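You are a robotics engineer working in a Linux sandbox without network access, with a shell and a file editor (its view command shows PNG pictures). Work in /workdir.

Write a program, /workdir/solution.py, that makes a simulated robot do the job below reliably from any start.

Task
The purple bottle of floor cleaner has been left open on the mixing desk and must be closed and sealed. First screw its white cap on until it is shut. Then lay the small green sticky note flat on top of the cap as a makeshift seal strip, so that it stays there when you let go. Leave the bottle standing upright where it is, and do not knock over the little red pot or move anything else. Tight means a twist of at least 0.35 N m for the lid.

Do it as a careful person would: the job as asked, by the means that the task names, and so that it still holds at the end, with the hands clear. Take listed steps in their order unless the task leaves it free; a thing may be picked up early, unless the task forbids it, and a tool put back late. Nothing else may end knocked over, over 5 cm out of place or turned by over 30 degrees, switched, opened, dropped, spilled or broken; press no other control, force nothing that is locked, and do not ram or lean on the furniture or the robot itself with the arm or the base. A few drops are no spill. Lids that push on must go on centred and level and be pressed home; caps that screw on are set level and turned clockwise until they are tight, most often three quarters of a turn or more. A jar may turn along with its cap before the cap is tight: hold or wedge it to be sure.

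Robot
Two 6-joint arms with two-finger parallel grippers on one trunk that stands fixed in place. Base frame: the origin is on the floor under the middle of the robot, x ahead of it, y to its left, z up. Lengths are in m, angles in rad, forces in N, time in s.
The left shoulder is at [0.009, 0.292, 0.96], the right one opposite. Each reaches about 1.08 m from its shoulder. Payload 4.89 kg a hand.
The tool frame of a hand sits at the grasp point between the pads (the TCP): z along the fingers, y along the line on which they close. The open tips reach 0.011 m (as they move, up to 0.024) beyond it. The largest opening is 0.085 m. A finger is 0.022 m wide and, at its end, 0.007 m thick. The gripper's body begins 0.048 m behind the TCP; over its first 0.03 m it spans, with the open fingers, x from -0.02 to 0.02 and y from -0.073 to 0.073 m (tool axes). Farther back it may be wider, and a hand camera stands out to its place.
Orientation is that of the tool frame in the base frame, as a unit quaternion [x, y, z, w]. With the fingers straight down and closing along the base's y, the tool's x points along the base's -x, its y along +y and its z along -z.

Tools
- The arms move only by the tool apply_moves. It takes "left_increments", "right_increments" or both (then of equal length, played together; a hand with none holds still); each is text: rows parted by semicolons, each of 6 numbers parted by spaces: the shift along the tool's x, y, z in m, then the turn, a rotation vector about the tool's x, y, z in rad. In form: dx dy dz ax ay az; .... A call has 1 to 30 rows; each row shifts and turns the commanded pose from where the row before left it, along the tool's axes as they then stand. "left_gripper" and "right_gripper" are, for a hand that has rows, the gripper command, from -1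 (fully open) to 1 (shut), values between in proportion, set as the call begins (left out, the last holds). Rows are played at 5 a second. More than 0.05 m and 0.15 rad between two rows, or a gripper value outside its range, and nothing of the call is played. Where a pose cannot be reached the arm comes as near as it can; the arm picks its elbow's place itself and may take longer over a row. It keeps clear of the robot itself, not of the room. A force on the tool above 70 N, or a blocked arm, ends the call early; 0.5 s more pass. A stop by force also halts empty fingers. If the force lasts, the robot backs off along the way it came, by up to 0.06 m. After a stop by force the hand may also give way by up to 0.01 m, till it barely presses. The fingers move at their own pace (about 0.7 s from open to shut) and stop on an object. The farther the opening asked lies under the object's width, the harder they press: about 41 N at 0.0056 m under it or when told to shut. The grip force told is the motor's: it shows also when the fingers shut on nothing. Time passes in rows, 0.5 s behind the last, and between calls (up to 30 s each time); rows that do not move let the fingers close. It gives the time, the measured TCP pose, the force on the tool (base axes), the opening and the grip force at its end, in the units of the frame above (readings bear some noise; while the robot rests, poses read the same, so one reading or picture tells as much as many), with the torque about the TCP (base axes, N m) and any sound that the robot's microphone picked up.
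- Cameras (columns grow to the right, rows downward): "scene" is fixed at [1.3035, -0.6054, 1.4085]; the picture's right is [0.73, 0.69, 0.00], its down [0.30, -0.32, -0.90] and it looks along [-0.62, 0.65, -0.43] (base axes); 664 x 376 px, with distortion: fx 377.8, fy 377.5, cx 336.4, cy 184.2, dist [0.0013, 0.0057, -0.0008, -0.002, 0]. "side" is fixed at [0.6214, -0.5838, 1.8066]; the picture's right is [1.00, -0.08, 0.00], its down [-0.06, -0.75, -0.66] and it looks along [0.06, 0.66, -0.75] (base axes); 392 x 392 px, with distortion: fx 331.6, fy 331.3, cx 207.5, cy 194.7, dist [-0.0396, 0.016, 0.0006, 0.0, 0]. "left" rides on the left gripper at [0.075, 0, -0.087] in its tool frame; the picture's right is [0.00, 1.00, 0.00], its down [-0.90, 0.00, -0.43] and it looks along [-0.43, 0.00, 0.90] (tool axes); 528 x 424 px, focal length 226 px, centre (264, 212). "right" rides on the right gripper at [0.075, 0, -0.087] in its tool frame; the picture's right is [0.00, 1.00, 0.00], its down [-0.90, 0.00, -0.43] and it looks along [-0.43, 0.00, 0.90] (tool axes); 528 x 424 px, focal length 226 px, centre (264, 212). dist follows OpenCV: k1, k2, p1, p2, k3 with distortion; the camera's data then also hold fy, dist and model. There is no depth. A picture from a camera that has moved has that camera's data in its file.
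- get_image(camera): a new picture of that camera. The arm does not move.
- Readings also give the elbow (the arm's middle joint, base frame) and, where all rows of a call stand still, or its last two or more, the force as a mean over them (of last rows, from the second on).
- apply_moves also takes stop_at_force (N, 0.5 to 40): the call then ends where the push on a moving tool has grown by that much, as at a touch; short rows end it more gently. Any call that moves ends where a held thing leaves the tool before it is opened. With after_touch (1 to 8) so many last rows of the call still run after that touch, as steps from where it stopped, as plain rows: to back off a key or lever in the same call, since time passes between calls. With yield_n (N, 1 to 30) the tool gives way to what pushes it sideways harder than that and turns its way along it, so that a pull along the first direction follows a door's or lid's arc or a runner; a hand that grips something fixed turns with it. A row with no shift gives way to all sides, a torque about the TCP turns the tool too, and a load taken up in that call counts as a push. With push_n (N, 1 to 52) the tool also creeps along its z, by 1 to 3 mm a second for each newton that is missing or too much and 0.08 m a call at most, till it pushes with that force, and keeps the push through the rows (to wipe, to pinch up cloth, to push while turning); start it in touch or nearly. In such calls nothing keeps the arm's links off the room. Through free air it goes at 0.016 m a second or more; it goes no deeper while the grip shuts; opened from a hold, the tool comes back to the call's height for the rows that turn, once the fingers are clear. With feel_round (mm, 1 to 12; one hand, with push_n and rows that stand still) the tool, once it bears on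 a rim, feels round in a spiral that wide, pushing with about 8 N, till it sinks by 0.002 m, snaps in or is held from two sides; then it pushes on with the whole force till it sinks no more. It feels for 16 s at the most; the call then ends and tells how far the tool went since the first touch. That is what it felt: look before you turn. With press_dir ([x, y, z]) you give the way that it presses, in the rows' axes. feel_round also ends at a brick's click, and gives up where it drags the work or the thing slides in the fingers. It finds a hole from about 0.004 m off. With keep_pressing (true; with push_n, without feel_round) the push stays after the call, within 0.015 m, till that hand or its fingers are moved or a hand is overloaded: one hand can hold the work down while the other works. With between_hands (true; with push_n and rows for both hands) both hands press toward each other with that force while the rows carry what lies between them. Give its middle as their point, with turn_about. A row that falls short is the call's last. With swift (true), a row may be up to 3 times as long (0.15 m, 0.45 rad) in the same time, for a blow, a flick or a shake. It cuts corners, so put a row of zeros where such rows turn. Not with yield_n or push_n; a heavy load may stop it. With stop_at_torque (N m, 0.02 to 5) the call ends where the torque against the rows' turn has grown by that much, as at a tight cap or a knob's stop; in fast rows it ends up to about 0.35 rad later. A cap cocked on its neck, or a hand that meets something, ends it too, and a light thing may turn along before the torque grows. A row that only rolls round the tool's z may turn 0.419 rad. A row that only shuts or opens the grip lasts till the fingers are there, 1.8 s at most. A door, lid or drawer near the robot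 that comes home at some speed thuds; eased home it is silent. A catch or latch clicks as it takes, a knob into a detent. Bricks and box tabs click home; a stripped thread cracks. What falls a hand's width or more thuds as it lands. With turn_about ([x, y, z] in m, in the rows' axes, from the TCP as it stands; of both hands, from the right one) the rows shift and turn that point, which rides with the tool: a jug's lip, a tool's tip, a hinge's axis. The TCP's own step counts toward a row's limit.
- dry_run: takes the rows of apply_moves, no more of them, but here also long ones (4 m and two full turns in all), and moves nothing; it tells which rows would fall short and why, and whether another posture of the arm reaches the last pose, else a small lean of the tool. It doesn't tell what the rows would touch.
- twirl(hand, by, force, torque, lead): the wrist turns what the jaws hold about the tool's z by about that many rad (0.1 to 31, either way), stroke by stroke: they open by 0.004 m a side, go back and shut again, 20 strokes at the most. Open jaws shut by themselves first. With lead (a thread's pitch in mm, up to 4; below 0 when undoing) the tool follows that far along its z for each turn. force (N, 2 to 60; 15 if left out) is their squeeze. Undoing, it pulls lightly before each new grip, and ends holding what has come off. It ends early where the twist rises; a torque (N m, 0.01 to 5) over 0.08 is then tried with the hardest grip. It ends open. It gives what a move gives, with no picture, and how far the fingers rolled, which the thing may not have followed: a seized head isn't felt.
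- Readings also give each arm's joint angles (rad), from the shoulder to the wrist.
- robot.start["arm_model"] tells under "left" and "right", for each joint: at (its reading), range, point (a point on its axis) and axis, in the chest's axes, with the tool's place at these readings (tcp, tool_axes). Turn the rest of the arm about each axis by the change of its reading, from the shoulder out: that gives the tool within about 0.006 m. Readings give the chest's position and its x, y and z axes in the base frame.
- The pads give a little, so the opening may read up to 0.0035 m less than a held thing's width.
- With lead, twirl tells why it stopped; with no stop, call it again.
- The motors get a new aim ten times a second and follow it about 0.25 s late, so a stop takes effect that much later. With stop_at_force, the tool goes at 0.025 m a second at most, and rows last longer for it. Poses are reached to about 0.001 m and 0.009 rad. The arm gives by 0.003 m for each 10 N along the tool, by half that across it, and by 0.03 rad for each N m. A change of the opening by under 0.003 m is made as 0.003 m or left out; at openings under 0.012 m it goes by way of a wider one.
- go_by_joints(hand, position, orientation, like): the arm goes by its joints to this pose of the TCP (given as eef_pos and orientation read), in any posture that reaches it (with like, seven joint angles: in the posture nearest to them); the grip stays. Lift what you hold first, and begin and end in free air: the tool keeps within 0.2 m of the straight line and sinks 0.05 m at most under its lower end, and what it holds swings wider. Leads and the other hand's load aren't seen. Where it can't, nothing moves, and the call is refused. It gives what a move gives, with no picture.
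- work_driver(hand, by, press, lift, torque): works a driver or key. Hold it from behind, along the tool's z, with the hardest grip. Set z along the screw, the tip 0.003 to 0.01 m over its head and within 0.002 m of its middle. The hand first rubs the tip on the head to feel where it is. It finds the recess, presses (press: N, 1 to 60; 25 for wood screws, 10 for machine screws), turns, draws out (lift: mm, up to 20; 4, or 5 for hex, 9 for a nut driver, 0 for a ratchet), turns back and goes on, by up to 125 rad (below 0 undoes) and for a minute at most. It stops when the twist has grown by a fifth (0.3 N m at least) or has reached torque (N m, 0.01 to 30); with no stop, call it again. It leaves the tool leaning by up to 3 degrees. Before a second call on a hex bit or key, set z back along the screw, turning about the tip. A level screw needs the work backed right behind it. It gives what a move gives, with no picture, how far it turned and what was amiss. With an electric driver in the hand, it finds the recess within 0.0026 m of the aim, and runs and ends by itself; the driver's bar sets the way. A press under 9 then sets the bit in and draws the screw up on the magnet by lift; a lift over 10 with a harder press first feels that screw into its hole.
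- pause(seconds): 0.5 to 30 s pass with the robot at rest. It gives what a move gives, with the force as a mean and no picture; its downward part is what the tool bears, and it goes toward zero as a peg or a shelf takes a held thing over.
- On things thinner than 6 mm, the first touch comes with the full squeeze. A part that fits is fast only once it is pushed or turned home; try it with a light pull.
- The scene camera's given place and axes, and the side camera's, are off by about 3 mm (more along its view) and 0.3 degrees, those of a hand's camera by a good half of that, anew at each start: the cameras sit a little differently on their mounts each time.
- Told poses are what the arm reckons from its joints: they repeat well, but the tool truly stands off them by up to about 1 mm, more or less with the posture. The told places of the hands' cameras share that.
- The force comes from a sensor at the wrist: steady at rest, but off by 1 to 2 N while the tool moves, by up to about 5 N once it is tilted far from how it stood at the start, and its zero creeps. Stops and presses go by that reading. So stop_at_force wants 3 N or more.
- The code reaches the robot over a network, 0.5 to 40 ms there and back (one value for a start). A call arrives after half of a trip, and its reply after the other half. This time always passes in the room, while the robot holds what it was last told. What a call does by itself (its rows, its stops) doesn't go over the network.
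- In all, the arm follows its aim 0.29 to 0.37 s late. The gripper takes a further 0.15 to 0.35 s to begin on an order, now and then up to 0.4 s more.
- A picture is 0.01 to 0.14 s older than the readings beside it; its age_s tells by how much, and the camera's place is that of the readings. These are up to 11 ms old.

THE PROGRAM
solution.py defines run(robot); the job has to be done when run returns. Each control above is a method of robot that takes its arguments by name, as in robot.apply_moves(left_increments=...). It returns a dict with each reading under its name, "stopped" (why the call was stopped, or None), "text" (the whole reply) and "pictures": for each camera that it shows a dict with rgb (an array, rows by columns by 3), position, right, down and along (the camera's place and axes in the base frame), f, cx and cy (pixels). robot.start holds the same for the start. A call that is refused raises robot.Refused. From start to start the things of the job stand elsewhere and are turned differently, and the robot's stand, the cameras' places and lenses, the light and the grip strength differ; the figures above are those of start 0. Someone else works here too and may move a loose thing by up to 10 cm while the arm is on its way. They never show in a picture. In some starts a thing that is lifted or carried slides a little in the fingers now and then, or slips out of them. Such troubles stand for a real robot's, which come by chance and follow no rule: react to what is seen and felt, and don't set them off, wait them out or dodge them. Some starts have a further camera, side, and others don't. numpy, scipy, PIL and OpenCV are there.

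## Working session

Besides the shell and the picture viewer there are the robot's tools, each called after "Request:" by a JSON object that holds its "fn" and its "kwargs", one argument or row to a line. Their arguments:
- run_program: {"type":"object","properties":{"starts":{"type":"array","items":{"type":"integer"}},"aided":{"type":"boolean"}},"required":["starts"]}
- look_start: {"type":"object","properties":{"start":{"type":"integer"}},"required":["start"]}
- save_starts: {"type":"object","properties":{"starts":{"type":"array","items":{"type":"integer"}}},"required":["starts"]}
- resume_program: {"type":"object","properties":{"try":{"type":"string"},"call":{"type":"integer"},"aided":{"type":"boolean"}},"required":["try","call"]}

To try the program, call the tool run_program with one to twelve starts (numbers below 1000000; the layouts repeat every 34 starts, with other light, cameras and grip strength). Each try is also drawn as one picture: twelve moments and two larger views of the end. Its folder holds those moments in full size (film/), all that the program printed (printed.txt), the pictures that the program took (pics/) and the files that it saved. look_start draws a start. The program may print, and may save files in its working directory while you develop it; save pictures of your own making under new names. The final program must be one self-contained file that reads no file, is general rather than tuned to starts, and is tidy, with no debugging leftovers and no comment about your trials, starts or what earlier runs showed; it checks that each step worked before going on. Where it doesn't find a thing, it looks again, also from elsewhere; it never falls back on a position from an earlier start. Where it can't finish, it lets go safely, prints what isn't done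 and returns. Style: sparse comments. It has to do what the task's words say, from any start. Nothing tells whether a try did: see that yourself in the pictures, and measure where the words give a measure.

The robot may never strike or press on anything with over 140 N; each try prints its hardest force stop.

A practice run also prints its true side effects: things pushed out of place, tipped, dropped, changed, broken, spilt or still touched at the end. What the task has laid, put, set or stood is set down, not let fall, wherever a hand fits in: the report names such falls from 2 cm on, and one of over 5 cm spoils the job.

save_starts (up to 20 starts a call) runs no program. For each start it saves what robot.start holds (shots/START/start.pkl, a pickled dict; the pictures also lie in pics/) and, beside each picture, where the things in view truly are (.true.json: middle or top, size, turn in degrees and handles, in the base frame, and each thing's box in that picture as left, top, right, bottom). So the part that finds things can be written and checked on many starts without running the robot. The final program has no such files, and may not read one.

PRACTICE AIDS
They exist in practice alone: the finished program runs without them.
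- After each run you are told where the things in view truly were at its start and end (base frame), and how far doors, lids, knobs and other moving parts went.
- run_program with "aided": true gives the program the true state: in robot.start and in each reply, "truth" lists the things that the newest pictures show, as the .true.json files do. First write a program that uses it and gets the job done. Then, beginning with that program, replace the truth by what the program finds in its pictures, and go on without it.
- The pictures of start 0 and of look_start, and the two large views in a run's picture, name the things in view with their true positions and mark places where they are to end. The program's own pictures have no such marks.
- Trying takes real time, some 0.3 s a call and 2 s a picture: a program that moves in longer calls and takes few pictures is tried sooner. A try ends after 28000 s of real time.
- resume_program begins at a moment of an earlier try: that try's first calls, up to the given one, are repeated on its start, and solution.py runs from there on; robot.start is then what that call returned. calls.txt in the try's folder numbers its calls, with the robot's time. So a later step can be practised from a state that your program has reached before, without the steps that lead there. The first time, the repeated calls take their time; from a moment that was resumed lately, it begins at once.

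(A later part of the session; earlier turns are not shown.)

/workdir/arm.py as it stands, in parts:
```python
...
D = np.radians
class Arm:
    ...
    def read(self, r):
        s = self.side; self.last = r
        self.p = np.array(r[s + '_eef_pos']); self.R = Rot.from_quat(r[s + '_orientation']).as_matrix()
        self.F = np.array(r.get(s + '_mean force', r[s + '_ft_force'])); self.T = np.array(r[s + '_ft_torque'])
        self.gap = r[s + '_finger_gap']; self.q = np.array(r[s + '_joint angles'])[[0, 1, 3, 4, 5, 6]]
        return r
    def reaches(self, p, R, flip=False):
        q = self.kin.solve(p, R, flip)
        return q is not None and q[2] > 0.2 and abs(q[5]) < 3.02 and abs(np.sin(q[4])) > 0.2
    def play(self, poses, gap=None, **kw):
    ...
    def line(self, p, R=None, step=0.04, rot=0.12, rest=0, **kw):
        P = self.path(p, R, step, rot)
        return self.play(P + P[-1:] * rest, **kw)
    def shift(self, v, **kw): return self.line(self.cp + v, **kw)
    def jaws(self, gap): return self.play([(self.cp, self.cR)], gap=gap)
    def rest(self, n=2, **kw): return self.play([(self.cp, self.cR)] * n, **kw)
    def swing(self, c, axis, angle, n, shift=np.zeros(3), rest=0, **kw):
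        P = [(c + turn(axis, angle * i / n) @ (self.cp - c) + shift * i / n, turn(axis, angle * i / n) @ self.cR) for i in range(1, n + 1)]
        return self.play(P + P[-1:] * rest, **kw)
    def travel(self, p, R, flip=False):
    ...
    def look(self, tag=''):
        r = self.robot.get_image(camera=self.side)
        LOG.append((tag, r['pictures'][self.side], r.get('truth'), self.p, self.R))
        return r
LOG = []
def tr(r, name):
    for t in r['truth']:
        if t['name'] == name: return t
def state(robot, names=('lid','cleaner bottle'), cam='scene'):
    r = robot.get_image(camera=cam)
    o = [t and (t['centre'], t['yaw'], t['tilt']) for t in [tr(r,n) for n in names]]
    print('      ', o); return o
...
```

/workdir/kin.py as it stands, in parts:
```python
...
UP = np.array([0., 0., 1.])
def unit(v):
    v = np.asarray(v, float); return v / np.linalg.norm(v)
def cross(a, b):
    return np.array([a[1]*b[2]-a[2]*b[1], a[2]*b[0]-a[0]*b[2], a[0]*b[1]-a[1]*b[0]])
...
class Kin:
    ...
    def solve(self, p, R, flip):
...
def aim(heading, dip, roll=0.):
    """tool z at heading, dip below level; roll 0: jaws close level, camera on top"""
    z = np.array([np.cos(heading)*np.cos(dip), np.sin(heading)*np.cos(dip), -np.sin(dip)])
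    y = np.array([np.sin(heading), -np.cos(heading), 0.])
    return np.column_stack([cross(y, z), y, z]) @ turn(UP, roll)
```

Request:
{"fn": "run_program", "kwargs": {
  "starts": [2],
  "aided": true
}}

```text
start 2: the program ran to its end; ended at 37 s after 38 calls; force stops 0; side effects: kick note is still touched; picture: runs/020_start2/film.png
truly, at the start (base frame, m): cleaner bottle middle [1.015, 0.039, 0.968], turned 40.0 degrees; sticky note middle [0.806, 0.113, 0.894], turned -45.0 degrees; lid middle [1.032, -0.141, 0.853], turned -45.0 degrees
truly, at the end (base frame, m): cleaner bottle middle [1.015, 0.039, 0.968], turned 40.0 degrees; sticky note middle [0.796, 0.123, 0.919], turned -45.0 degrees; lid middle [1.032, -0.141, 0.853], turned -45.0 degrees; earplug pot middle [0.79, 0.129, 0.895], turned -45.0 degrees; desk mat middle [0.703, 0.261, 0.842], turned -45.0 degrees; computer keyboard middle [0.643, 0.294, 0.851], turned -45.0 degrees; reverb fader middle [0.904, 0.318, 0.956], slid to 0.0255 (shut 0.0, open 0.085); controller rewind button middle [0.956, 0.275, 0.956], slid to -0.0 (shut 0.0, open 0.003); backing fader middle [0.891, 0.344, 0.961], slid to 0.0357 (shut 0.0, open 0.085); master fader middle [0.934, 0.309, 0.965], slid to 0.0425 (shut 0.0, open 0.085); controller stop button middle [0.976, 0.255, 0.956], slid to -0.0 (shut 0.0, open 0.003); vocal fader middle [0.876, 0.367, 0.965], slid to 0.0425 (shut 0.0, open 0.085); controller play button middle [0.996, 0.235, 0.956], slid to -0.0 (shut 0.0, open 0.003); pad fader middle [0.854, 0.384, 0.963], slid to 0.0382 (shut 0.0, open 0.085); standing desk middle [0.798, 0.359, 0.798], slid to -0.0 (shut 0.0, open 0.3); controller record button middle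 [1.016, 0.216, 0.956], slid to -0.0 (shut 0.0, open 0.003)
truly, parts that move: desk up button slides from 0 (shut) to 3 (open) mm: -0 at the start, -0 to -0 on the way, -0 at the end; desk down button slides from 0 (shut) to 3 (open) mm: -0 at the start, -0 to -0 on the way, -0 at the end; controller rewind button slides from 0 (shut) to 3 (open) mm: -0 at the start, -0 to -0 on the way, -0 at the end; reverb fader slides from 0 (shut) to 85 (open) mm: 25.5 at the start, 25.5 to 25.5 on the way, 25.5 at the end; controller stop button slides from 0 (shut) to 3 (open) mm: -0 at the start, -0 to -0 on the way, -0 at the end; controller play button slides from 0 (shut) to 3 (open) mm: -0 at the start, -0 to -0 on the way, -0 at the end; controller record button slides from 0 (shut) to 3 (open) mm: -0 at the start, -0 to -0 on the way, -0 at the end; master fader slides from 0 (shut) to 85 (open) mm: 42.5 at the start, 42.5 to 42.5 on the way, 42.5 at the end
by joints left
at F [0. 0. 0.] gap 0.0198 [([0, 0, 0], -45.0, 0), ([0, 0, -25], -45.0, 0)]
shut F [-0.3 -0.2  2.6] gap 0.0003 [([1, 1, 2], -45.0, 0), ([0, 0, -25], -45.0, 0)]
0 2 F [ 0.3 -0.4  0.1] gap 0.0003 [([0, 0, 3], -45.0, 1), ([-1, 1, -25], -45.0, 1)]
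0 2 F [-0.6 -0.7 -0.1] gap 0.0003 [([0, 0, 3], -45.0, 8), ([-4, 0, -23], -45.0, 8)]
2 0 F [-0.3 -0.2  0.2] gap 0.0003 [([-1, 0, 3], -45.0, 8), ([-5, 1, -23], -45.0, 8)]
2 0 F [ 0.2 -0.5 -0. ] gap 0.0003 [([-4, 1, 3], -45.0, 8), ([-7, 0, -23], -45.0, 8)]
2 0 F [ 0.2  0.3 -0.1] gap 0.0003 [([-6, 1, 3], -45.0, 8), ([-9, 1, -23], -45.0, 8)]
1 2 F [ 0.2 -0.1 -0.5] gap 0.0003 [([-7, 0, 2], -45.0, 20), ([-16, 0, -22], -45.0, 20)]
1 2 F [-0.2  0.5 -0.4] gap 0.0003 [([-8, 0, 4], -45.0, 19), ([-17, 0, -20], -45.0, 19)]
1 2 F [ 0.1 -0.3  0. ] gap 0.0003 [([-9, 1, 6], -45.0, 19), ([-18, 1, -18], -45.0, 19)]
1 2 F [ 0.1 -0.7 -0.4] gap 0.0003 [([-10, 0, 8], -45.0, 19), ([-18, 0, -16], -45.0, 19)]
1 2 F [-0.2  0.3 -0.1] gap 0.0003 [([-11, 0, 10], -45.0, 19), ([-20, 0, -14], -45.0, 19)]
1 2 F [-0.3 -0.2  0.1] gap 0.0003 [([-13, 0, 12], -45.0, 19), ([-21, 0, -12], -45.0, 19)]
1 2 F [ 0.1 -0.3 -0.1] gap 0.0003 [([-13, 1, 13], -45.0, 19), ([-22, 1, -11], -45.0, 19)]
1 2 F [-0.1 -0.  -0.4] gap 0.0003 [([-14, 0, 15], -45.0, 19), ([-23, 0, -9], -45.0, 19)]
high F [-0.3 -0.2 -0.2] gap 0.0003 [([-14, 0, 25], -45.0, 19), ([-23, 0, 1], -45.0, 19)]
```

```bash
cd /workdir; d=$(ls -d runs/*_start2 | tail -1); cat > rot.py <<'EOF'
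import cv2,numpy as np,sys,os
out=sys.argv[1]; cols=int(sys.argv[2]); x0,y0,x1,y1,k=[int(v) for v in sys.argv[3].split(',')]; fs=sys.argv[4:]
L=[]
for i,f in enumerate(fs):
    c=cv2.resize(cv2.imread(f)[::-1,::-1][y0:y1,x0:x1],None,fx=k,fy=k,interpolation=cv2.INTER_CUBIC); c=(255*(c/255.)**0.7).astype(np.uint8); cv2.putText(c,str(i),(5,18),0,0.6,(0,255,255),1); L.append(c)
while len(L)%cols: L.append(L[0]*0)
cv2.imwrite(out,np.vstack([np.hstack(L[i:i+cols]) for i in range(0,len(L),cols)]))
EOF
python rot.py v/a.png 4 205,170,310,285,4 $(ls $d/pics/0*_right.png | tail -16)
```

```text
(no output)
```

View /workdir/v/a.png

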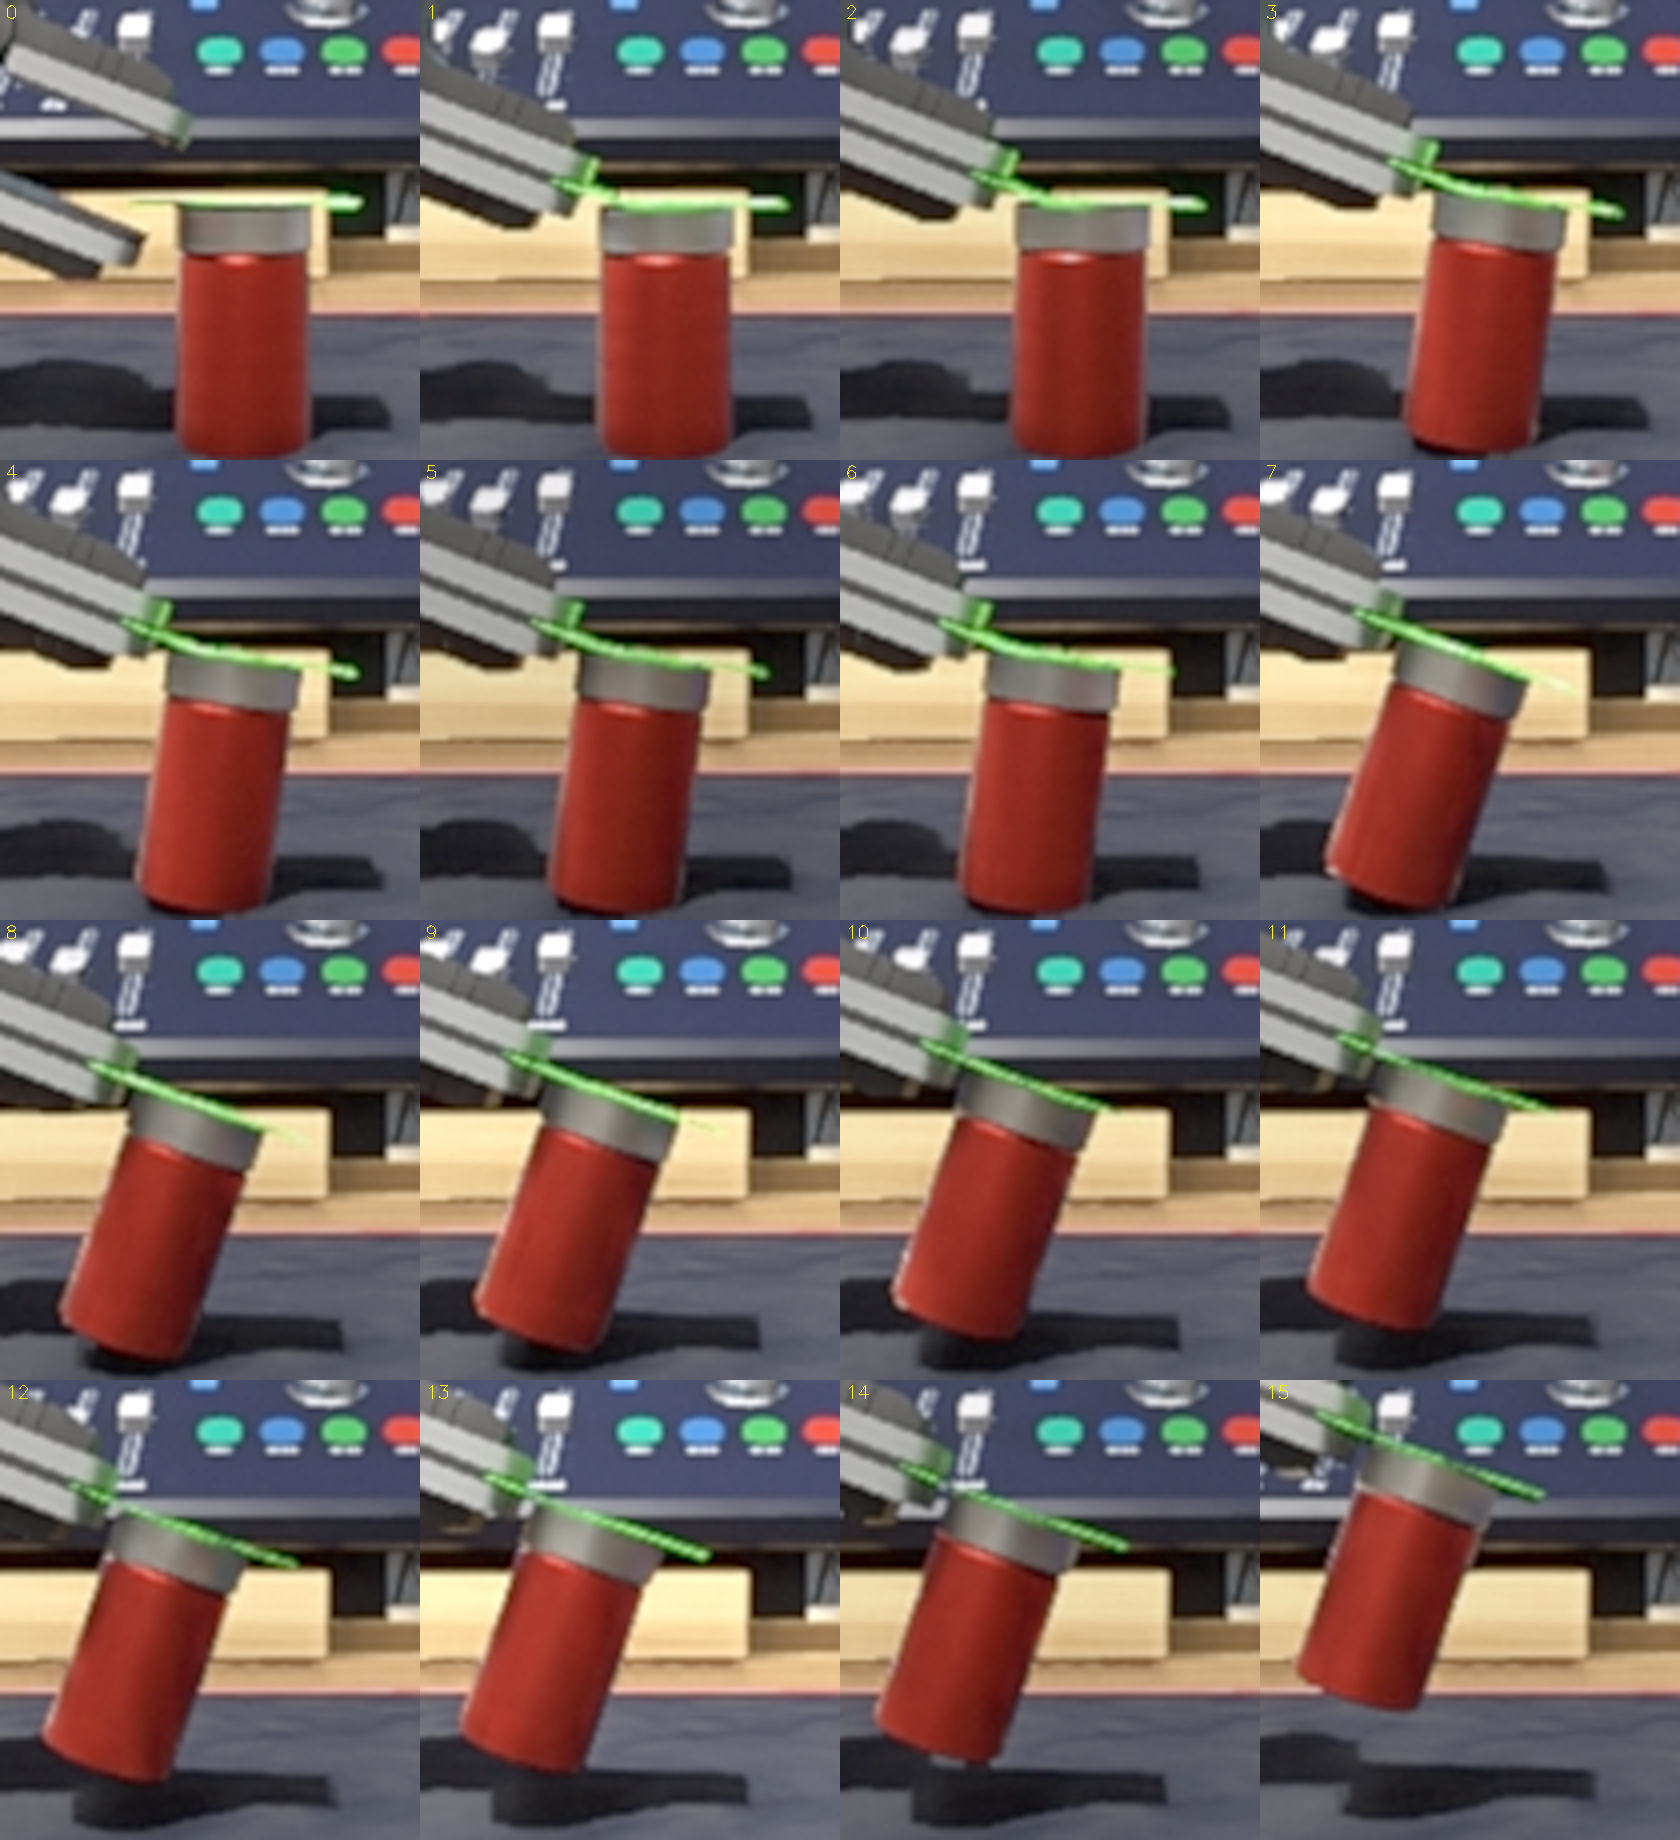

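```bash
cd /workdir; cat > e9.py <<'EOF'
def run(robot):
    L = Arm(robot, 'left'); A = Arm(robot, 'right')
    t = tr(robot.start, 'sticky note'); n = np.array(t['centre']); yaw = t['yaw']
    dip, dz = 20, 0
    nm = ('sticky note', 'earplug pot')
    R = aim(D(45), D(25), np.pi); v = unit(np.r_[R[:2, 2], 0])
    A.travel(n - 0.2 * v + UP * 0.2, R); A.line(n - 0.1 * v + UP * 0.037 + np.array([0.02, -0.02, 0]), R)
    h = D(yaw + 35); R = aim(h, D(dip), -np.pi / 2); z = R[:, 2]; u = unit(np.r_[z[:2], 0]); M = np.array([u, cross(UP, u), UP])
    def st(tag):
        r = robot.get_image(camera='right')
        o = [t and ((M @ (np.array(t['centre']) - n) * 1000).round().astype(int).tolist(), t['yaw'], t['tilt']) for t in [tr(r, k) for k in nm]]
        print(tag, 'F', (M @ (L.F - F0)).round(1), 'gap', L.gap, o); return [np.array(tr(r, k)['centre']) for k in nm]
    p = n - 0.0175 * u + UP * dz / 1000 - 0.024 * z
    L.travel(p - 0.15 * u + UP * 0.3, R, True)
    L.line(p - 0.08 * z + UP * 0.02, R, gap=0.02)
    L.line(p - 0.03 * u); L.line(p, step=0.005, rest=2); F0 = L.F
    L.jaws(0); L.rest(); st('shut')
    L.shift(-0.012 * u + 0.004 * UP, step=0.007, rest=2); st('drag')
    L.shift(0.008 * UP, rest=2); st('lift')
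    L.shift(0.008 * UP, rest=2); a, b = st('high')
    L.shift(np.r_[(b - a)[:2], 0]); top = L.cp
    for d in (12, 14, 16, 18, 20, 22):
        L.line(top - UP * d / 1000, step=0.004, rest=10); st('down %d' % d)
        L.line(top - UP * 0.007, step=0.002, rest=2); a, b = st('   up')
        if b[2] > n[2] - 0.0235: break
EOF
cat kin.py arm.py e9.py > solution.py
```

```text
(no output)
```

Request:
{"fn": "run_program", "kwargs": {
  "starts": [2],
  "aided": true
}}

```text
start 2: the program ran to its end; ended at 56 s after 40 calls; force stops 0; side effects: kick note is still touched; picture: runs/021_start2/film.png
truly, at the start (base frame, m): cleaner bottle middle [1.015, 0.039, 0.968], turned 40.0 degrees; sticky note middle [0.806, 0.113, 0.894], turned -45.0 degrees; lid middle [1.032, -0.141, 0.853], turned -45.0 degrees
truly, at the end (base frame, m): cleaner bottle middle [1.015, 0.039, 0.968], turned 40.0 degrees; sticky note middle [0.78, 0.117, 0.901], turned -45.0 degrees; lid middle [1.032, -0.141, 0.853], turned -45.0 degrees; earplug pot middle [0.773, 0.109, 0.869], turned -46.0 degrees; desk mat middle [0.704, 0.261, 0.842], turned -45.0 degrees; computer keyboard middle [0.643, 0.294, 0.851], turned -45.0 degrees; reverb fader middle [0.904, 0.318, 0.956], slid to 0.0254 (shut 0.0, open 0.085); controller rewind button middle [0.956, 0.275, 0.956], slid to -0.0 (shut 0.0, open 0.003); standing desk middle [0.798, 0.359, 0.798], slid to -0.0 (shut 0.0, open 0.3); backing fader middle [0.891, 0.344, 0.961], slid to 0.0356 (shut 0.0, open 0.085); controller stop button middle [0.976, 0.255, 0.956], slid to -0.0 (shut 0.0, open 0.003); master fader middle [0.934, 0.309, 0.965], slid to 0.0424 (shut 0.0, open 0.085); desk up button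 middle [0.901, -0.173, 0.797], slid to -0.0 (shut 0.0, open 0.003); controller play button middle [0.996, 0.235, 0.956], slid to -0.0 (shut 0.0, open 0.003); vocal fader middle [0.876, 0.367, 0.965], slid to 0.0424 (shut 0.0, open 0.085); pad fader middle [0.854, 0.384, 0.963], slid to 0.0382 (shut 0.0, open 0.085)
truly, parts that move: desk up button slides from 0 (shut) to 3 (open) mm: -0 at the start, -0 to -0 on the way, -0 at the end; desk down button slides from 0 (shut) to 3 (open) mm: -0 at the start, -0 to -0 on the way, -0 at the end; controller rewind button slides from 0 (shut) to 3 (open) mm: -0 at the start, -0 to -0 on the way, -0 at the end; controller stop button slides from 0 (shut) to 3 (open) mm: -0 at the start, -0 to -0 on the way, -0 at the end; reverb fader slides from 0 (shut) to 85 (open) mm: 25.5 at the start, 25.4 to 25.5 on the way, 25.4 at the end; controller play button slides from 0 (shut) to 3 (open) mm: -0 at the start, -0 to -0 on the way, -0 at the end; controller record button slides from 0 (shut) to 3 (open) mm: -0 at the start, -0 to -0 on the way, -0 at the end; master fader slides from 0 (shut) to 85 (open) mm: 42.5 at the start, 42.4 to 42.5 on the way, 42.4 at the end
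by joints left
shut F [-0.8  0.8  6.4] gap 0.0006 [([1, 1, 3], -43.0, 8), ([0, 0, -24], -43.0, 4)]
drag F [-0.2  0.2  0. ] gap 0.0003 [([-12, 2, 3], -40.0, 15), ([-10, -4, -22], -41.0, 15)]
lift F [ 0.4 -0.3 -0.3] gap 0.0003 [([-13, 2, 6], -45.0, 21), ([-27, 0, -25], -46.0, 0)]
high F [ 0.2 -0.  -0.4] gap 0.0003 [([-13, 2, 14], -45.0, 21), ([-27, 0, -25], -46.0, 0)]
down 12 F [0.2 0.5 0.5] gap 0.0003 [([-27, -1, 5], -43.0, 13), ([-27, 0, -25], -46.0, 0)]
   up F [-0.5 -0.1 -0.3] gap 0.0003 [([-27, -1, 7], -45.0, 21), ([-27, 0, -25], -46.0, 0)]
down 14 F [ 0.6 -0.5  0.4] gap 0.0003 [([-26, 0, 5], -42.0, 11), ([-27, 0, -25], -46.0, 0)]
   up F [ 0.  -0.1 -0.6] gap 0.0003 [([-27, -1, 7], -45.0, 21), ([-27, 0, -25], -46.0, 0)]
down 16 F [ 0.2 -0.   3. ] gap 0.0003 [([-26, 0, 4], -42.0, 9), ([-27, 0, -25], -46.0, 0)]
   up F [ 0.1 -0.2 -0.8] gap 0.0003 [([-28, -1, 7], -45.0, 21), ([-27, 0, -25], -46.0, 0)]
down 18 F [-0.2  0.3  5.3] gap 0.0006 [([-26, 0, 3], -41.0, 10), ([-27, 0, -25], -46.0, 0)]
   up F [-0.   0.3  0.4] gap 0.0003 [([-27, -1, 7], -45.0, 21), ([-27, 0, -25], -46.0, 0)]
down 20 F [-0.6  0.4  7.8] gap 0.0013 [([-26, 0, 3], -42.0, 7), ([-27, 0, -25], -47.0, 1)]
   up F [ 0.4  0.1 -0. ] gap 0.0003 [([-28, -1, 6], -45.0, 21), ([-31, -9, -25], -46.0, 0)]
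down 22 F [-1.3  0.8  9.4] gap 0.0006 [([-26, 0, 2], -42.0, 8), ([-31, -9, -25], -46.0, 1)]
   up F [ 0.1 -0.6 -0.4] gap 0.0003 [([-26, -1, 7], -45.0, 21), ([-32, -10, -25], -46.0, 0)]
```

```bash
cd /workdir; d=$(ls -d runs/*_start2 | tail -1); python rot.py v/a.png 5 180,180,290,280,3 $(ls $d/pics/0*_right.png | tail -n +2)
```

```text
(no output)
```

View /workdir/v/a.png

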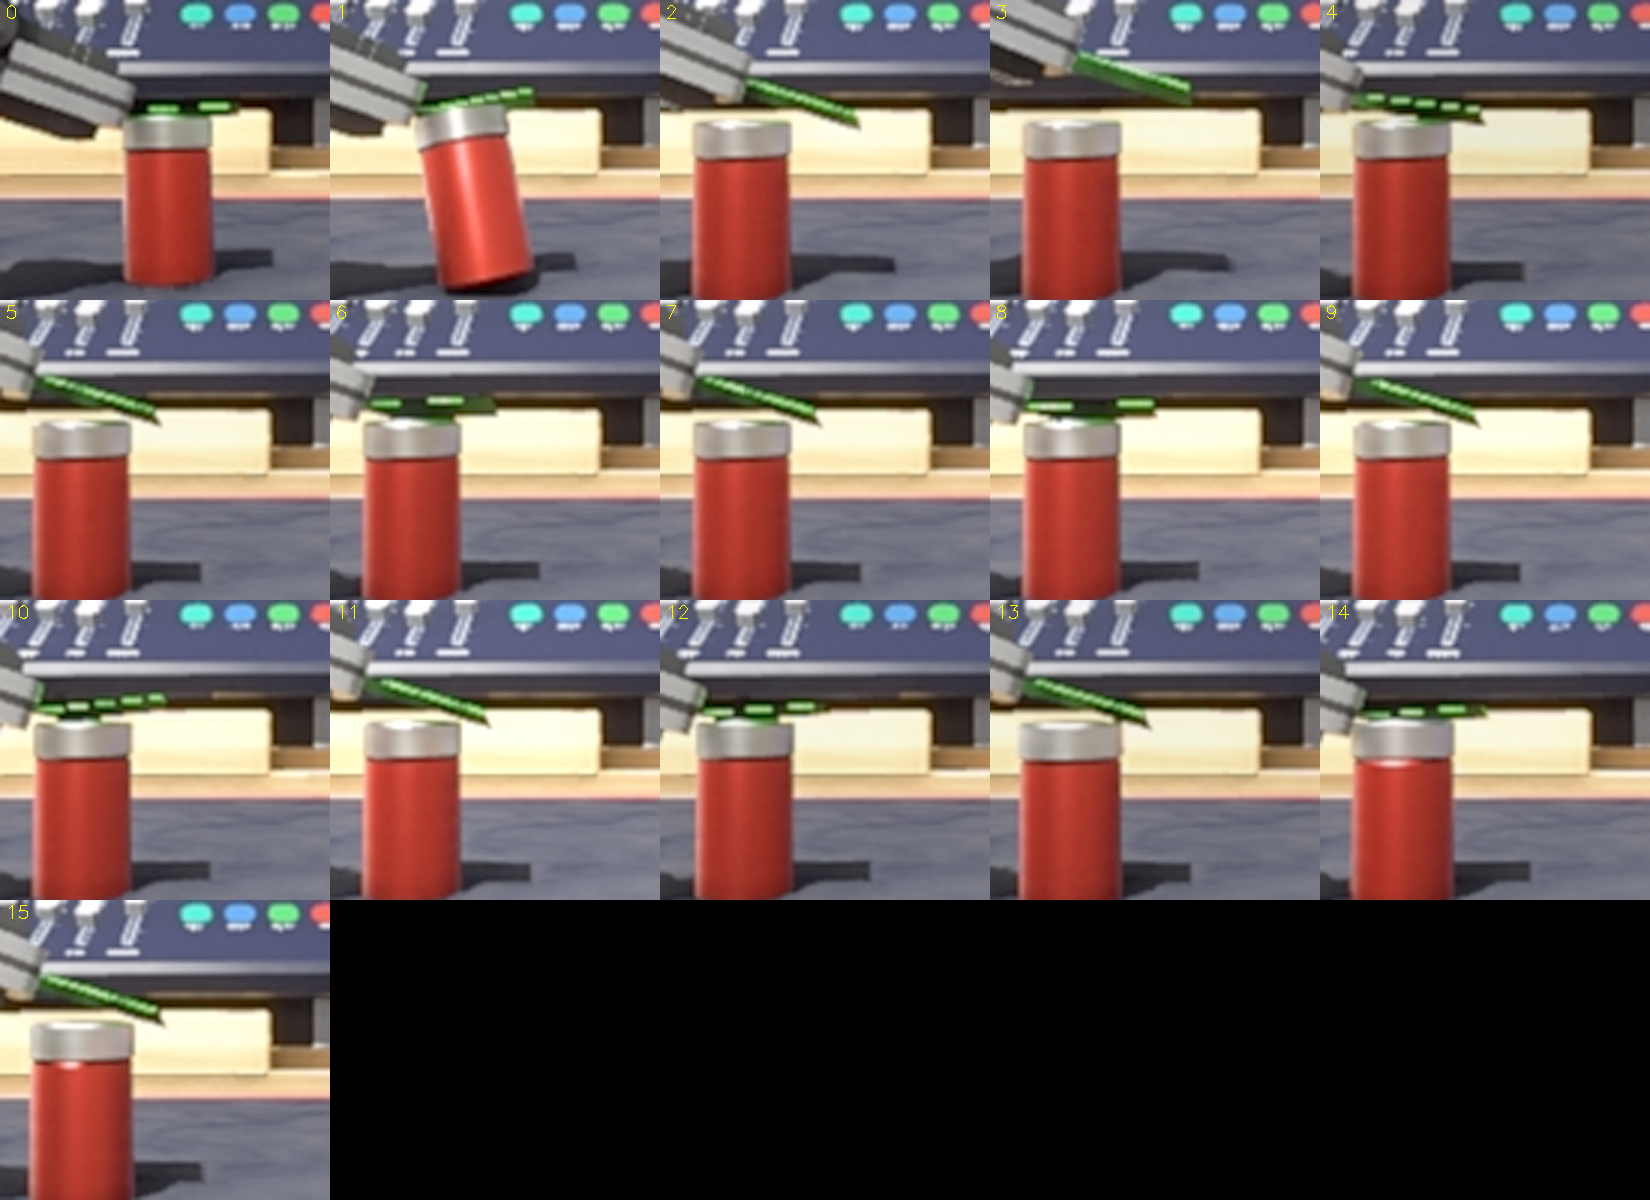

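```bash
cd /workdir; cat > e7.py <<'EOF'
def run(robot):
    try: job(robot)
    finally: pickle.dump(LOG, open('log.pkl', 'wb'))
def job(robot):
    A = Arm(robot, 'right'); L = Arm(robot, 'left')
    cap = np.array(tr(robot.start, 'lid')['centre']); bot = np.array(tr(robot.start, 'cleaner bottle')['centre'])
    rng = np.random.default_rng(int(bot[0] * 1000))
    def get(r, name, old):
        t = tr(r, name); return old if t is None else np.array(t['centre'])
    for k in range(3):
        rim = bot + UP * 0.109
        hl = np.arctan2(*(rim - L.kin.pt[0])[1::-1]) - D(8)
        R = aim(hl, D(17), np.pi); z = R[:, 2]
        p = rim - UP * 0.036 - 0.004 * z
        if k == 0: L.travel(p - 0.15 * z + UP * 0.12, R)
        L.line(p - 0.15 * z + UP * 0.05, R); L.look('neck far')
        L.line(p - 0.08 * z + UP * 0.02, R); b = get(L.look('neck near'), 'cleaner bottle', bot)
        moved = np.linalg.norm(b - bot) > 0.003; bot = b
        if not moved: break
        print('bottle moved')
    L.line(p - 0.05 * z); L.line(p, step=0.01, stop_at_force=5); L.jaws(0); L.jaws(L.gap)
    L.rest(10, push_n=20, press_dir=[float(v) for v in -L.cR[2]], keep_pressing=True); L.show('hold')
    dip = D(28)
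    for k in range(4):
        away = np.arctan2(*(cap - bot)[1::-1])
        hs = [h for h in range(-20, 76) if all(A.reaches(cap + UP * u - d * aim(D(h), dip)[:, 2], aim(D(h), dip)) for u, d in [(0, 0), (0.3, 0.14)]) and A.kin.solve(cap, aim(D(h), dip), False)[5] > 0]
        h = min(hs[3:-3], key=lambda h: abs(D(h) - away - D(90)))
        R = aim(D(h), dip); z = R[:, 2]
        p = cap + UP * 0.007 - 0.008 * z
        A.travel(p - 0.13 * z + UP * 0.25, R)
        A.line(p - 0.13 * z + UP * 0.02, R, gap=0.065); A.look('cap far')
        A.line(p - 0.05 * z, R); c = get(A.look('cap near'), 'lid', cap)
        moved = np.linalg.norm(c - cap) > 0.003; cap = c
        if moved: print('cap moved'); continue
        A.line(p, R, step=0.015); A.jaws(0); A.look('cap held')
        hs = [h for h in range(int(np.degrees(hl)) + 58, 100) if A.reaches(rim + UP * 0.02 - 0.008 * aim(D(h), dip)[:, 2], aim(D(h), dip)) and A.kin.solve(rim, aim(D(h), dip), False)[5] > 0]
        h0 = min(hs[-1], hs[0] + 55); h1 = max(hs[0], h0 - 45); print('range', hs[0], hs[-1], h1, h0)
        Rb = aim(D(h0), dip); u = unit(np.r_[Rb[:2, 2], 0])
        ok = A.line(p + UP * 0.05, R, step=0.02) and A.line(np.r_[A.cp[:2], rim[2] + 0.05] - z * 0.03) and A.line(rim + UP * 0.05 - u * 0.13, Rb) and A.line(rim - UP * 0.01 - u * 0.13, Rb)
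        if ok: A.look('neck far'); ok = A.line(rim - u * 0.08, Rb)
        if ok: r = A.look('neck near'); ok = A.line(rim + UP * 0.04 - u * 0.06) 
        if ok and A.gap > 0.03: break
        A.show('lost'); A.shift(UP * 0.05 - 0.05 * u)
        cap = get(robot.get_image(camera='scene'), 'lid', cap); state(robot)
    inhand = get(r, 'lid', None) - LOG[-1][3]; bot = get(r, 'cleaner bottle', bot); rim = bot + UP * 0.109
    print('inhand', A.R.T @ inhand, tr(r, 'lid')['tilt'])
    a = rng.uniform(0, 6.28); err = 0.002 * np.array([np.cos(a), np.sin(a), 0])
    A.line(rim + UP * 0.035 - inhand + err, step=0.02, rest=2); F0 = A.F
    A.shift(-UP * 0.032, step=0.003, stop_at_force=5)
    if A.p[2] + inhand[2] > rim[2] + 0.014:
        A.rest(3, push_n=10, feel_round=5, press_dir=[float(v) for v in -A.cR[2]]); print('felt', A.last.get('the right tool went since the first touch'))
    A.jaws(0.055); r = A.look('cap on'); c = get(r, 'lid', None); print(c, tr(r, 'lid')['tilt'])
    total = 0
    pose = lambda h, dz=0: (c + UP * (0.0075 - dz) - 0.008 * aim(D(h), dip)[:, 2], aim(D(h), dip))
    A.line(*pose(h0), rest=2); b0 = A.F, A.T
    A.swing(c, UP, D(h1 - h0), 7, rest=2); b1 = A.F, A.T; A.look('cap on h1'); print('base', b0, b1)
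    for k in range(25):
        A.play([pose(h) for h in np.linspace(h1, h0, 8)[1:]]); c = get(A.look('cap on'), 'lid', None); A.line(*pose(h0)); A.jaws(0); h = h0; tz = 0
        while h > h1:
            d = min(h - h1, 10 if tz < 0.15 else 4); total += d
            if not A.play([pose(h - d * i / 3, 0.002) for i in (1, 2, 3, 3)]): A.show('STOP'); return
            h -= d
            w = (h0 - h) / (h0 - h1); F = A.F - (1 - w) * b0[0] - w * b1[0]
            tz = (A.T - (1 - w) * b0[1] - w * b1[1] + cross(A.p - c, F))[2]
            print('%d:%.2f' % (total, tz), end=' ')
            if tz > 0.7 or total > 310: break
        print('F', F.round(1), 'z %.4f' % A.p[2], 'L', A.last['left_eef_pos'], A.last['left_ft_torque'][2])
        A.jaws(0.055)
        if tz > 0.7 or total > 310: break
    state(robot)
    A.line(A.cp - 0.1 * A.cR[:, 2] + UP * 0.02); A.look('cap done'); A.line(A.cp + UP * 0.1); A.travel(*A.home)
    L.read(A.last); L.cp, L.cR = L.p, L.R
    L.shift(UP * 0.008, gap=0.085); L.shift(-0.09 * L.cR[:, 2]); L.look('cap side'); L.shift(UP * 0.15 - 0.05 * L.cR[:, 2]); L.travel(*L.home)
EOF
cat kin.py arm.py e7.py > solution.py
```

```text
(no output)
```

Request:
{"fn": "run_program", "kwargs": {
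  "starts": [2,30,27],
  "aided": true
}}

```text
start 2: the program ran to its end; ended at 243 s after 170 calls; force stops 0; side effects: none; picture: runs/022_start2/film.png
truly, at the start (base frame, m): cleaner bottle middle [1.015, 0.039, 0.968], turned 40.0 degrees; sticky note middle [0.806, 0.113, 0.894], turned -45.0 degrees; lid middle [1.032, -0.141, 0.853], turned -45.0 degrees
truly, at the end (base frame, m): cleaner bottle middle [1.009, 0.039, 0.968], turned 33.0 degrees; sticky note middle [0.805, 0.114, 0.894], turned -45.0 degrees; lid middle [1.009, 0.039, 1.083], turned 63.0 degrees
truly, parts that move: controller play button slides from 0 (shut) to 3 (open) mm: -0 at the start, -0 to -0 on the way, -0 at the end; controller record button slides from 0 (shut) to 3 (open) mm: -0 at the start, -0 to -0 on the way, -0 at the end; controller stop button slides from 0 (shut) to 3 (open) mm: -0 at the start, -0 to -0 on the way, -0 at the end; jog wheel turns from 0 (shut) to 270 (open) degrees: 0 at the start, 0 to 0 on the way, 0 at the end; controller rewind button slides from 0 (shut) to 3 (open) mm: -0 at the start, -0 to -0 on the way, -0 at the end; master fader slides from 0 (shut) to 85 (open) mm: 42.5 at the start, 41.9 to 42.5 on the way, 41.9 at the end; controller click button slides from 0 (shut) to 3 (open) mm: -0 at the start, -0 to -0 on the way, -0 at the end; controller bounce button slides from 0 (shut) to 3 (open) mm: -0 at the start, -0 to -0 on the way, -0 at the end
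hold 16.6 p [1.0099 0.0408 1.0451] e [-1.8 -0.1  2.9] h -29.5 dip 15.8 F [ 3.27 -0.76 15.52] T [-0.12 -0.4  -0.07] gap 0.0675 16.6  {'left_still pressing with': 20}
range 30 48 30 48
inhand [-0.0057 -0.0004  0.0112] 1
felt [-0.0007, -0.0044, -0.0175]
[1.014 0.039 1.086] 0
base (array([ 2.21,  1.06, -0.74]), array([0.01, 0.08, 0.14])) (array([ 0.45, -5.74, -1.47]), array([-0.02,  0.03,  0.48]))
10:-0.31 18:0.28 F [2.2 6.  5.4] z 1.0967 L [1.0094, 0.0412, 1.0449] -0.66
28:-0.26 36:0.35 F [3.2 4.8 3.7] z 1.0965 L [1.0095, 0.0411, 1.0446] -0.63
46:-0.27 54:0.10 F [2.6 5.9 3.9] z 1.0967 L [1.0094, 0.0408, 1.0445] -0.54
64:-0.33 72:0.01 F [2.6 7.3 3.6] z 1.0965 L [1.0093, 0.0409, 1.0441] -0.4
82:-0.24 90:0.06 F [2.8 7.5 4.6] z 1.0970 L [1.0091, 0.0409, 1.0441] -0.44
100:-0.26 108:0.04 F [3.6 6.9 3.2] z 1.0965 L [1.0089, 0.0407, 1.044] -0.43
118:-0.26 126:0.21 F [3.  7.2 4.3] z 1.0958 L [1.0088, 0.0405, 1.0436] -0.49
136:-0.29 144:0.03 F [3.8 7.1 5. ] z 1.0961 L [1.0086, 0.0405, 1.0436] -0.49
154:-0.23 162:0.20 F [3.4 6.5 4. ] z 1.0952 L [1.0086, 0.0405, 1.0436] -0.5
172:-0.21 180:0.27 F [2.6 6.8 3.9] z 1.0953 L [1.0088, 0.0405, 1.0435] -0.58
190:-0.24 198:0.21 F [1.4 6.4 3.6] z 1.0955 L [1.0091, 0.0404, 1.0434] -0.52
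208:-0.29 216:0.33 F [4.8 7.5 4.3] z 1.0945 L [1.009, 0.0403, 1.0436] -0.5
226:-0.28 234:0.12 F [4.  6.6 5.2] z 1.0947 L [1.0089, 0.0403, 1.0434] -0.36
244:-0.27 252:0.08 F [4.2 7.3 6.4] z 1.0951 L [1.0088, 0.0401, 1.0434] -0.42
262:-0.19 270:0.15 F [3.6 6.9 6.1] z 1.0954 L [1.0089, 0.04, 1.0432] -0.27
280:-0.01 288:0.24 F [2.4 7.6 4.4] z 1.0945 L [1.0091, 0.0399, 1.0432] -0.44
298:0.30 302:0.27 306:0.55 F [4.8 5.4 6.3] z 1.0952 L [1.0086, 0.0397, 1.043] -0.95
316:0.47 F [0.9 2.8 4.1] z 1.0939 L [1.0092, 0.0391, 1.0431] -0.58
       [([1.008, 0.041, 1.084], 63.0, 1), ([1.009, 0.04, 0.968], 32.0, 1)]

start 30: the program ran to its end; ended at 151 s after 107 calls; force stops 0; side effects: floor cleaner is still touched; floor cleaner/cap is still touched; picture: runs/022_start30/film.png
truly, at the start (base frame, m): cleaner bottle middle [0.889, -0.109, 0.968], turned 22.0 degrees; sticky note middle [0.771, 0.078, 0.894], turned -45.0 degrees; lid middle [0.997, -0.176, 0.853], turned -45.0 degrees; computer keyboard middle [0.607, 0.258, 0.851], turned -45.0 degrees
truly, at the end (base frame, m): cleaner bottle middle [0.884, -0.106, 0.968], turned 13.0 degrees; sticky note middle [0.77, 0.078, 0.894], turned -45.0 degrees; lid middle [0.884, -0.106, 1.083], turned 57.0 degrees; desk down button middle [0.884, -0.227, 0.797], slid to -0.0 (shut 0.0, open 0.003); earplug pot middle [0.77, 0.078, 0.869], turned -45.0 degrees; desk sit button middle [0.902, -0.246, 0.797], slid to -0.0 (shut 0.0, open 0.003); desk stand button middle [0.921, -0.264, 0.797], slid to -0.0 (shut 0.0, open 0.003); controller record button middle [0.98, 0.18, 0.956], slid to -0.0 (shut 0.0, open 0.003); keypad slate button middle [1.108, 0.046, 0.875], slid to -0.0 (shut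 0.0, open 0.003); keypad cue button middle [1.09, 0.073, 0.875], slid to -0.0 (shut 0.0, open 0.003); keypad mute button middle [1.127, 0.02, 0.875], slid to -0.0 (shut 0.0, open 0.003); keypad mono button middle [1.125, 0.058, 0.902], slid to -0.0 (shut 0.0, open 0.003); keypad lamp button middle [1.072, 0.099, 0.875], slid to -0.0 (shut 0.0, open 0.003); keypad dim button middle [1.107, 0.085, 0.902], slid to -0.0 (shut 0.0, open 0.003); keypad sub button middle [1.144, 0.032, 0.902], slid to -0.0 (shut 0.0, open 0.003); controller play button middle [0.96, 0.2, 0.956], slid to -0.0 (shut 0.0, open 0.003)
truly, parts that move: controller record button slides from 0 (shut) to 3 (open) mm: -0 at the start, -0 to -0 on the way, -0 at the end; controller play button slides from 0 (shut) to 3 (open) mm: -0 at the start, -0 to -0 on the way, -0 at the end; controller stop button slides from 0 (shut) to 3 (open) mm: -0 at the start, -0 to -0 on the way, -0 at the end; controller rewind button slides from 0 (shut) to 3 (open) mm: -0 at the start, -0 to -0 on the way, -0 at the end; jog wheel turns from 0 (shut) to 270 (open) degrees: 0 at the start, 0 to 0 on the way, 0 at the end; master fader slides from 0 (shut) to 85 (open) mm: 42.5 at the start, 42.5 to 42.5 on the way, 42.5 at the end; reverb fader slides from 0 (shut) to 85 (open) mm: 25.5 at the start, 25.5 to 25.5 on the way, 25.5 at the end; backing fader slides from 0 (shut) to 85 (open) mm: 35.7 at the start, 35.7 to 35.7 on the way, 35.7 at the end
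hold 15.6 p [ 0.8851 -0.1064  1.0441] e [-1.   0.1  1.9] h -40.7 dip 16.0 F [ 5.2   0.21 15.41] T [-0.21 -0.29 -0.34] gap 0.0684 19.5  {'left_still pressing with': 20}
range 23 98 33 78
inhand [-0.0069 -0.0007  0.0112] 0
felt [-0.0031, -0.0009, -0.0175]
[ 0.887 -0.108  1.086] 0
base (array([ 1.67, -1.98, -1.56]), array([0.35, 0.08, 0.3 ])) (array([ 3.22, -0.96, -0.52]), array([0.07, 0.16, 0.33]))
10:0.04 20:0.12 30:0.17 34:0.11 44:0.02 45:-0.00 F [0.5 0.7 2.7] z 1.0968 L [0.8841, -0.1065, 1.0439] -0.4
55:0.10 65:0.09 75:0.10 85:0.06 90:-0.01 F [0.3 1.4 5.6] z 1.0975 L [0.884, -0.1066, 1.0439] -0.42
100:0.07 110:0.05 120:0.14 130:0.04 135:-0.04 F [-4.1  1.7  4.5] z 1.0959 L [0.8842, -0.1066, 1.0438] -0.59
145:0.09 155:0.11 165:0.12 175:0.06 180:-0.03 F [-1.8  2.6  3.1] z 1.0958 L [0.8843, -0.1068, 1.0438] -0.37
190:0.12 200:0.10 210:0.15 220:0.08 225:-0.02 F [-0.7  3.2  3.8] z 1.0949 L [0.8842, -0.1068, 1.0437] -0.14
235:0.07 245:0.12 255:0.25 259:0.40 263:0.46 267:0.54 270:0.48 F [-4.   3.3  4.2] z 1.0948 L [0.8843, -0.1069, 1.0436] -0.57
280:0.58 284:0.50 288:0.64 292:0.67 296:0.68 STOP 150.7 p [ 0.8778 -0.1143  1.0939] e [0. 0. 0.] h 50.1 dip 27.8 F [0.4 0.5 2.2] T [0.13 0.2  0.41] gap 0.0391 24.1 stopped in row 4 (left hand): the held thing left the tool; the comman {'left_still pressing with': 20}

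start 27: the program ran to its end; ended at 173 s after 125 calls; force stops 0; side effects: none; picture: runs/022_start27/film.png
truly, at the start (base frame, m): cleaner bottle middle [0.472, -0.484, 0.968], turned -168.0 degrees; sticky note middle [0.55, -0.39, 0.894], turned -90.0 degrees; lid middle [0.53, -0.73, 0.853], turned -90.0 degrees; computer keyboard middle [0.562, -0.147, 0.851], turned -90.0 degrees; computer mouse middle [0.57, 0.12, 0.861], turned -90.0 degrees
truly, at the end (base frame, m): cleaner bottle middle [0.471, -0.482, 0.968], turned -167.0 degrees; sticky note middle [0.55, -0.39, 0.894], turned -90.0 degrees; lid middle [0.471, -0.482, 1.083], turned 44.0 degrees; computer keyboard middle [0.562, -0.147, 0.851], turned -90.0 degrees; computer mouse middle [0.57, 0.12, 0.861], turned -90.0 degrees
truly, parts that move: reverb fader slides from 0 (shut) to 85 (open) mm: 25.5 at the start, 25.1 to 25.5 on the way, 25.1 at the end; master fader slides from 0 (shut) to 85 (open) mm: 42.5 at the start, 42.1 to 42.5 on the way, 42.1 at the end; controller rewind button slides from 0 (shut) to 3 (open) mm: -0 at the start, -0 to -0 on the way, -0 at the end; backing fader slides from 0 (shut) to 85 (open) mm: 35.7 at the start, 35.3 to 35.7 on the way, 35.3 at the end; controller stop button slides from 0 (shut) to 3 (open) mm: -0 at the start, -0 to -0 on the way, -0 at the end; vocal fader slides from 0 (shut) to 85 (open) mm: 42.5 at the start, 42.1 to 42.5 on the way, 42.1 at the end; controller play button slides from 0 (shut) to 3 (open) mm: -0 at the start, -0 to -0 on the way, -0 at the end; pad fader slides from 0 (shut) to 85 (open) mm: 38.2 at the start, 37.9 to 38.2 on the way, 37.9 at the end
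hold 16.5 p [ 0.4708 -0.479   1.0478] e [-0.1  1.3  5.6] h -73.3 dip 15.9 F [ 3.99 -3.01 15.59] T [-0.01 -0.14 -0.17] gap 0.0657 17.8  {'left_still pressing with': 20}
range -15 99 -5 40
lost 32.0 p [ 0.4967 -0.7369  1.1418] e [0. 0. 0.] h 12.9 dip 28.1 F [-1.9  2.  -2.6] T [-0.01 -0.43 -0.31] gap 0.0281 0.0 stopped in row 6 (right hand): the held thing left the tool; the comma {'left_still pressing with': 20, 'heard': 'thud'}
       [([0.5, -0.742, 0.853], -80.0, 0), ([0.471, -0.483, 0.968], -167.0, 0)]
range -15 99 -5 40
inhand [-0.0048  0.0001  0.01  ] 0
felt [0.0017, 0.0018, -0.0173]
[ 0.471 -0.483  1.086] 0
base (array([-1.56,  1.09, -2.33]), array([ 0.12, -0.31, -0.18])) (array([-2.19,  2.16, -1.92]), array([-0.13, -0.36, -0.31]))
10:-0.05 20:-0.06 30:0.03 40:0.04 45:0.01 F [-1.5  3.8  3.7] z 1.0972 L [0.4705, -0.4791, 1.0475] -0.27
55:0.01 65:-0.01 75:-0.04 85:-0.01 90:0.01 F [-1.8  3.7  3.8] z 1.0963 L [0.4706, -0.4792, 1.0475] -0.28
100:-0.03 110:-0.02 120:-0.04 130:-0.04 135:0.06 F [-2.1  4.7  0.3] z 1.0953 L [0.4707, -0.4795, 1.0475] -0.32
145:-0.07 155:-0.07 165:-0.02 175:0.01 180:0.01 F [-1.9  4.7  3.8] z 1.0963 L [0.4706, -0.4794, 1.0476] -0.28
190:-0.00 200:-0.06 210:-0.02 220:0.02 225:0.00 F [-3.4  4.4  3. ] z 1.0946 L [0.4709, -0.4793, 1.0476] -0.34
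235:-0.08 245:0.00 255:0.21 259:0.36 263:0.44 267:0.59 270:0.63 F [-5.5  4.9  3.2] z 1.0947 L [0.4713, -0.4792, 1.0476] -0.78
280:1.06 F [-3.1  0.8  9.8] z 1.0943 L [0.4709, -0.4789, 1.0475] -0.88
       [([0.471, -0.482, 1.083], 44.0, 0), ([0.471, -0.482, 0.968], -168.0, 0)]
```

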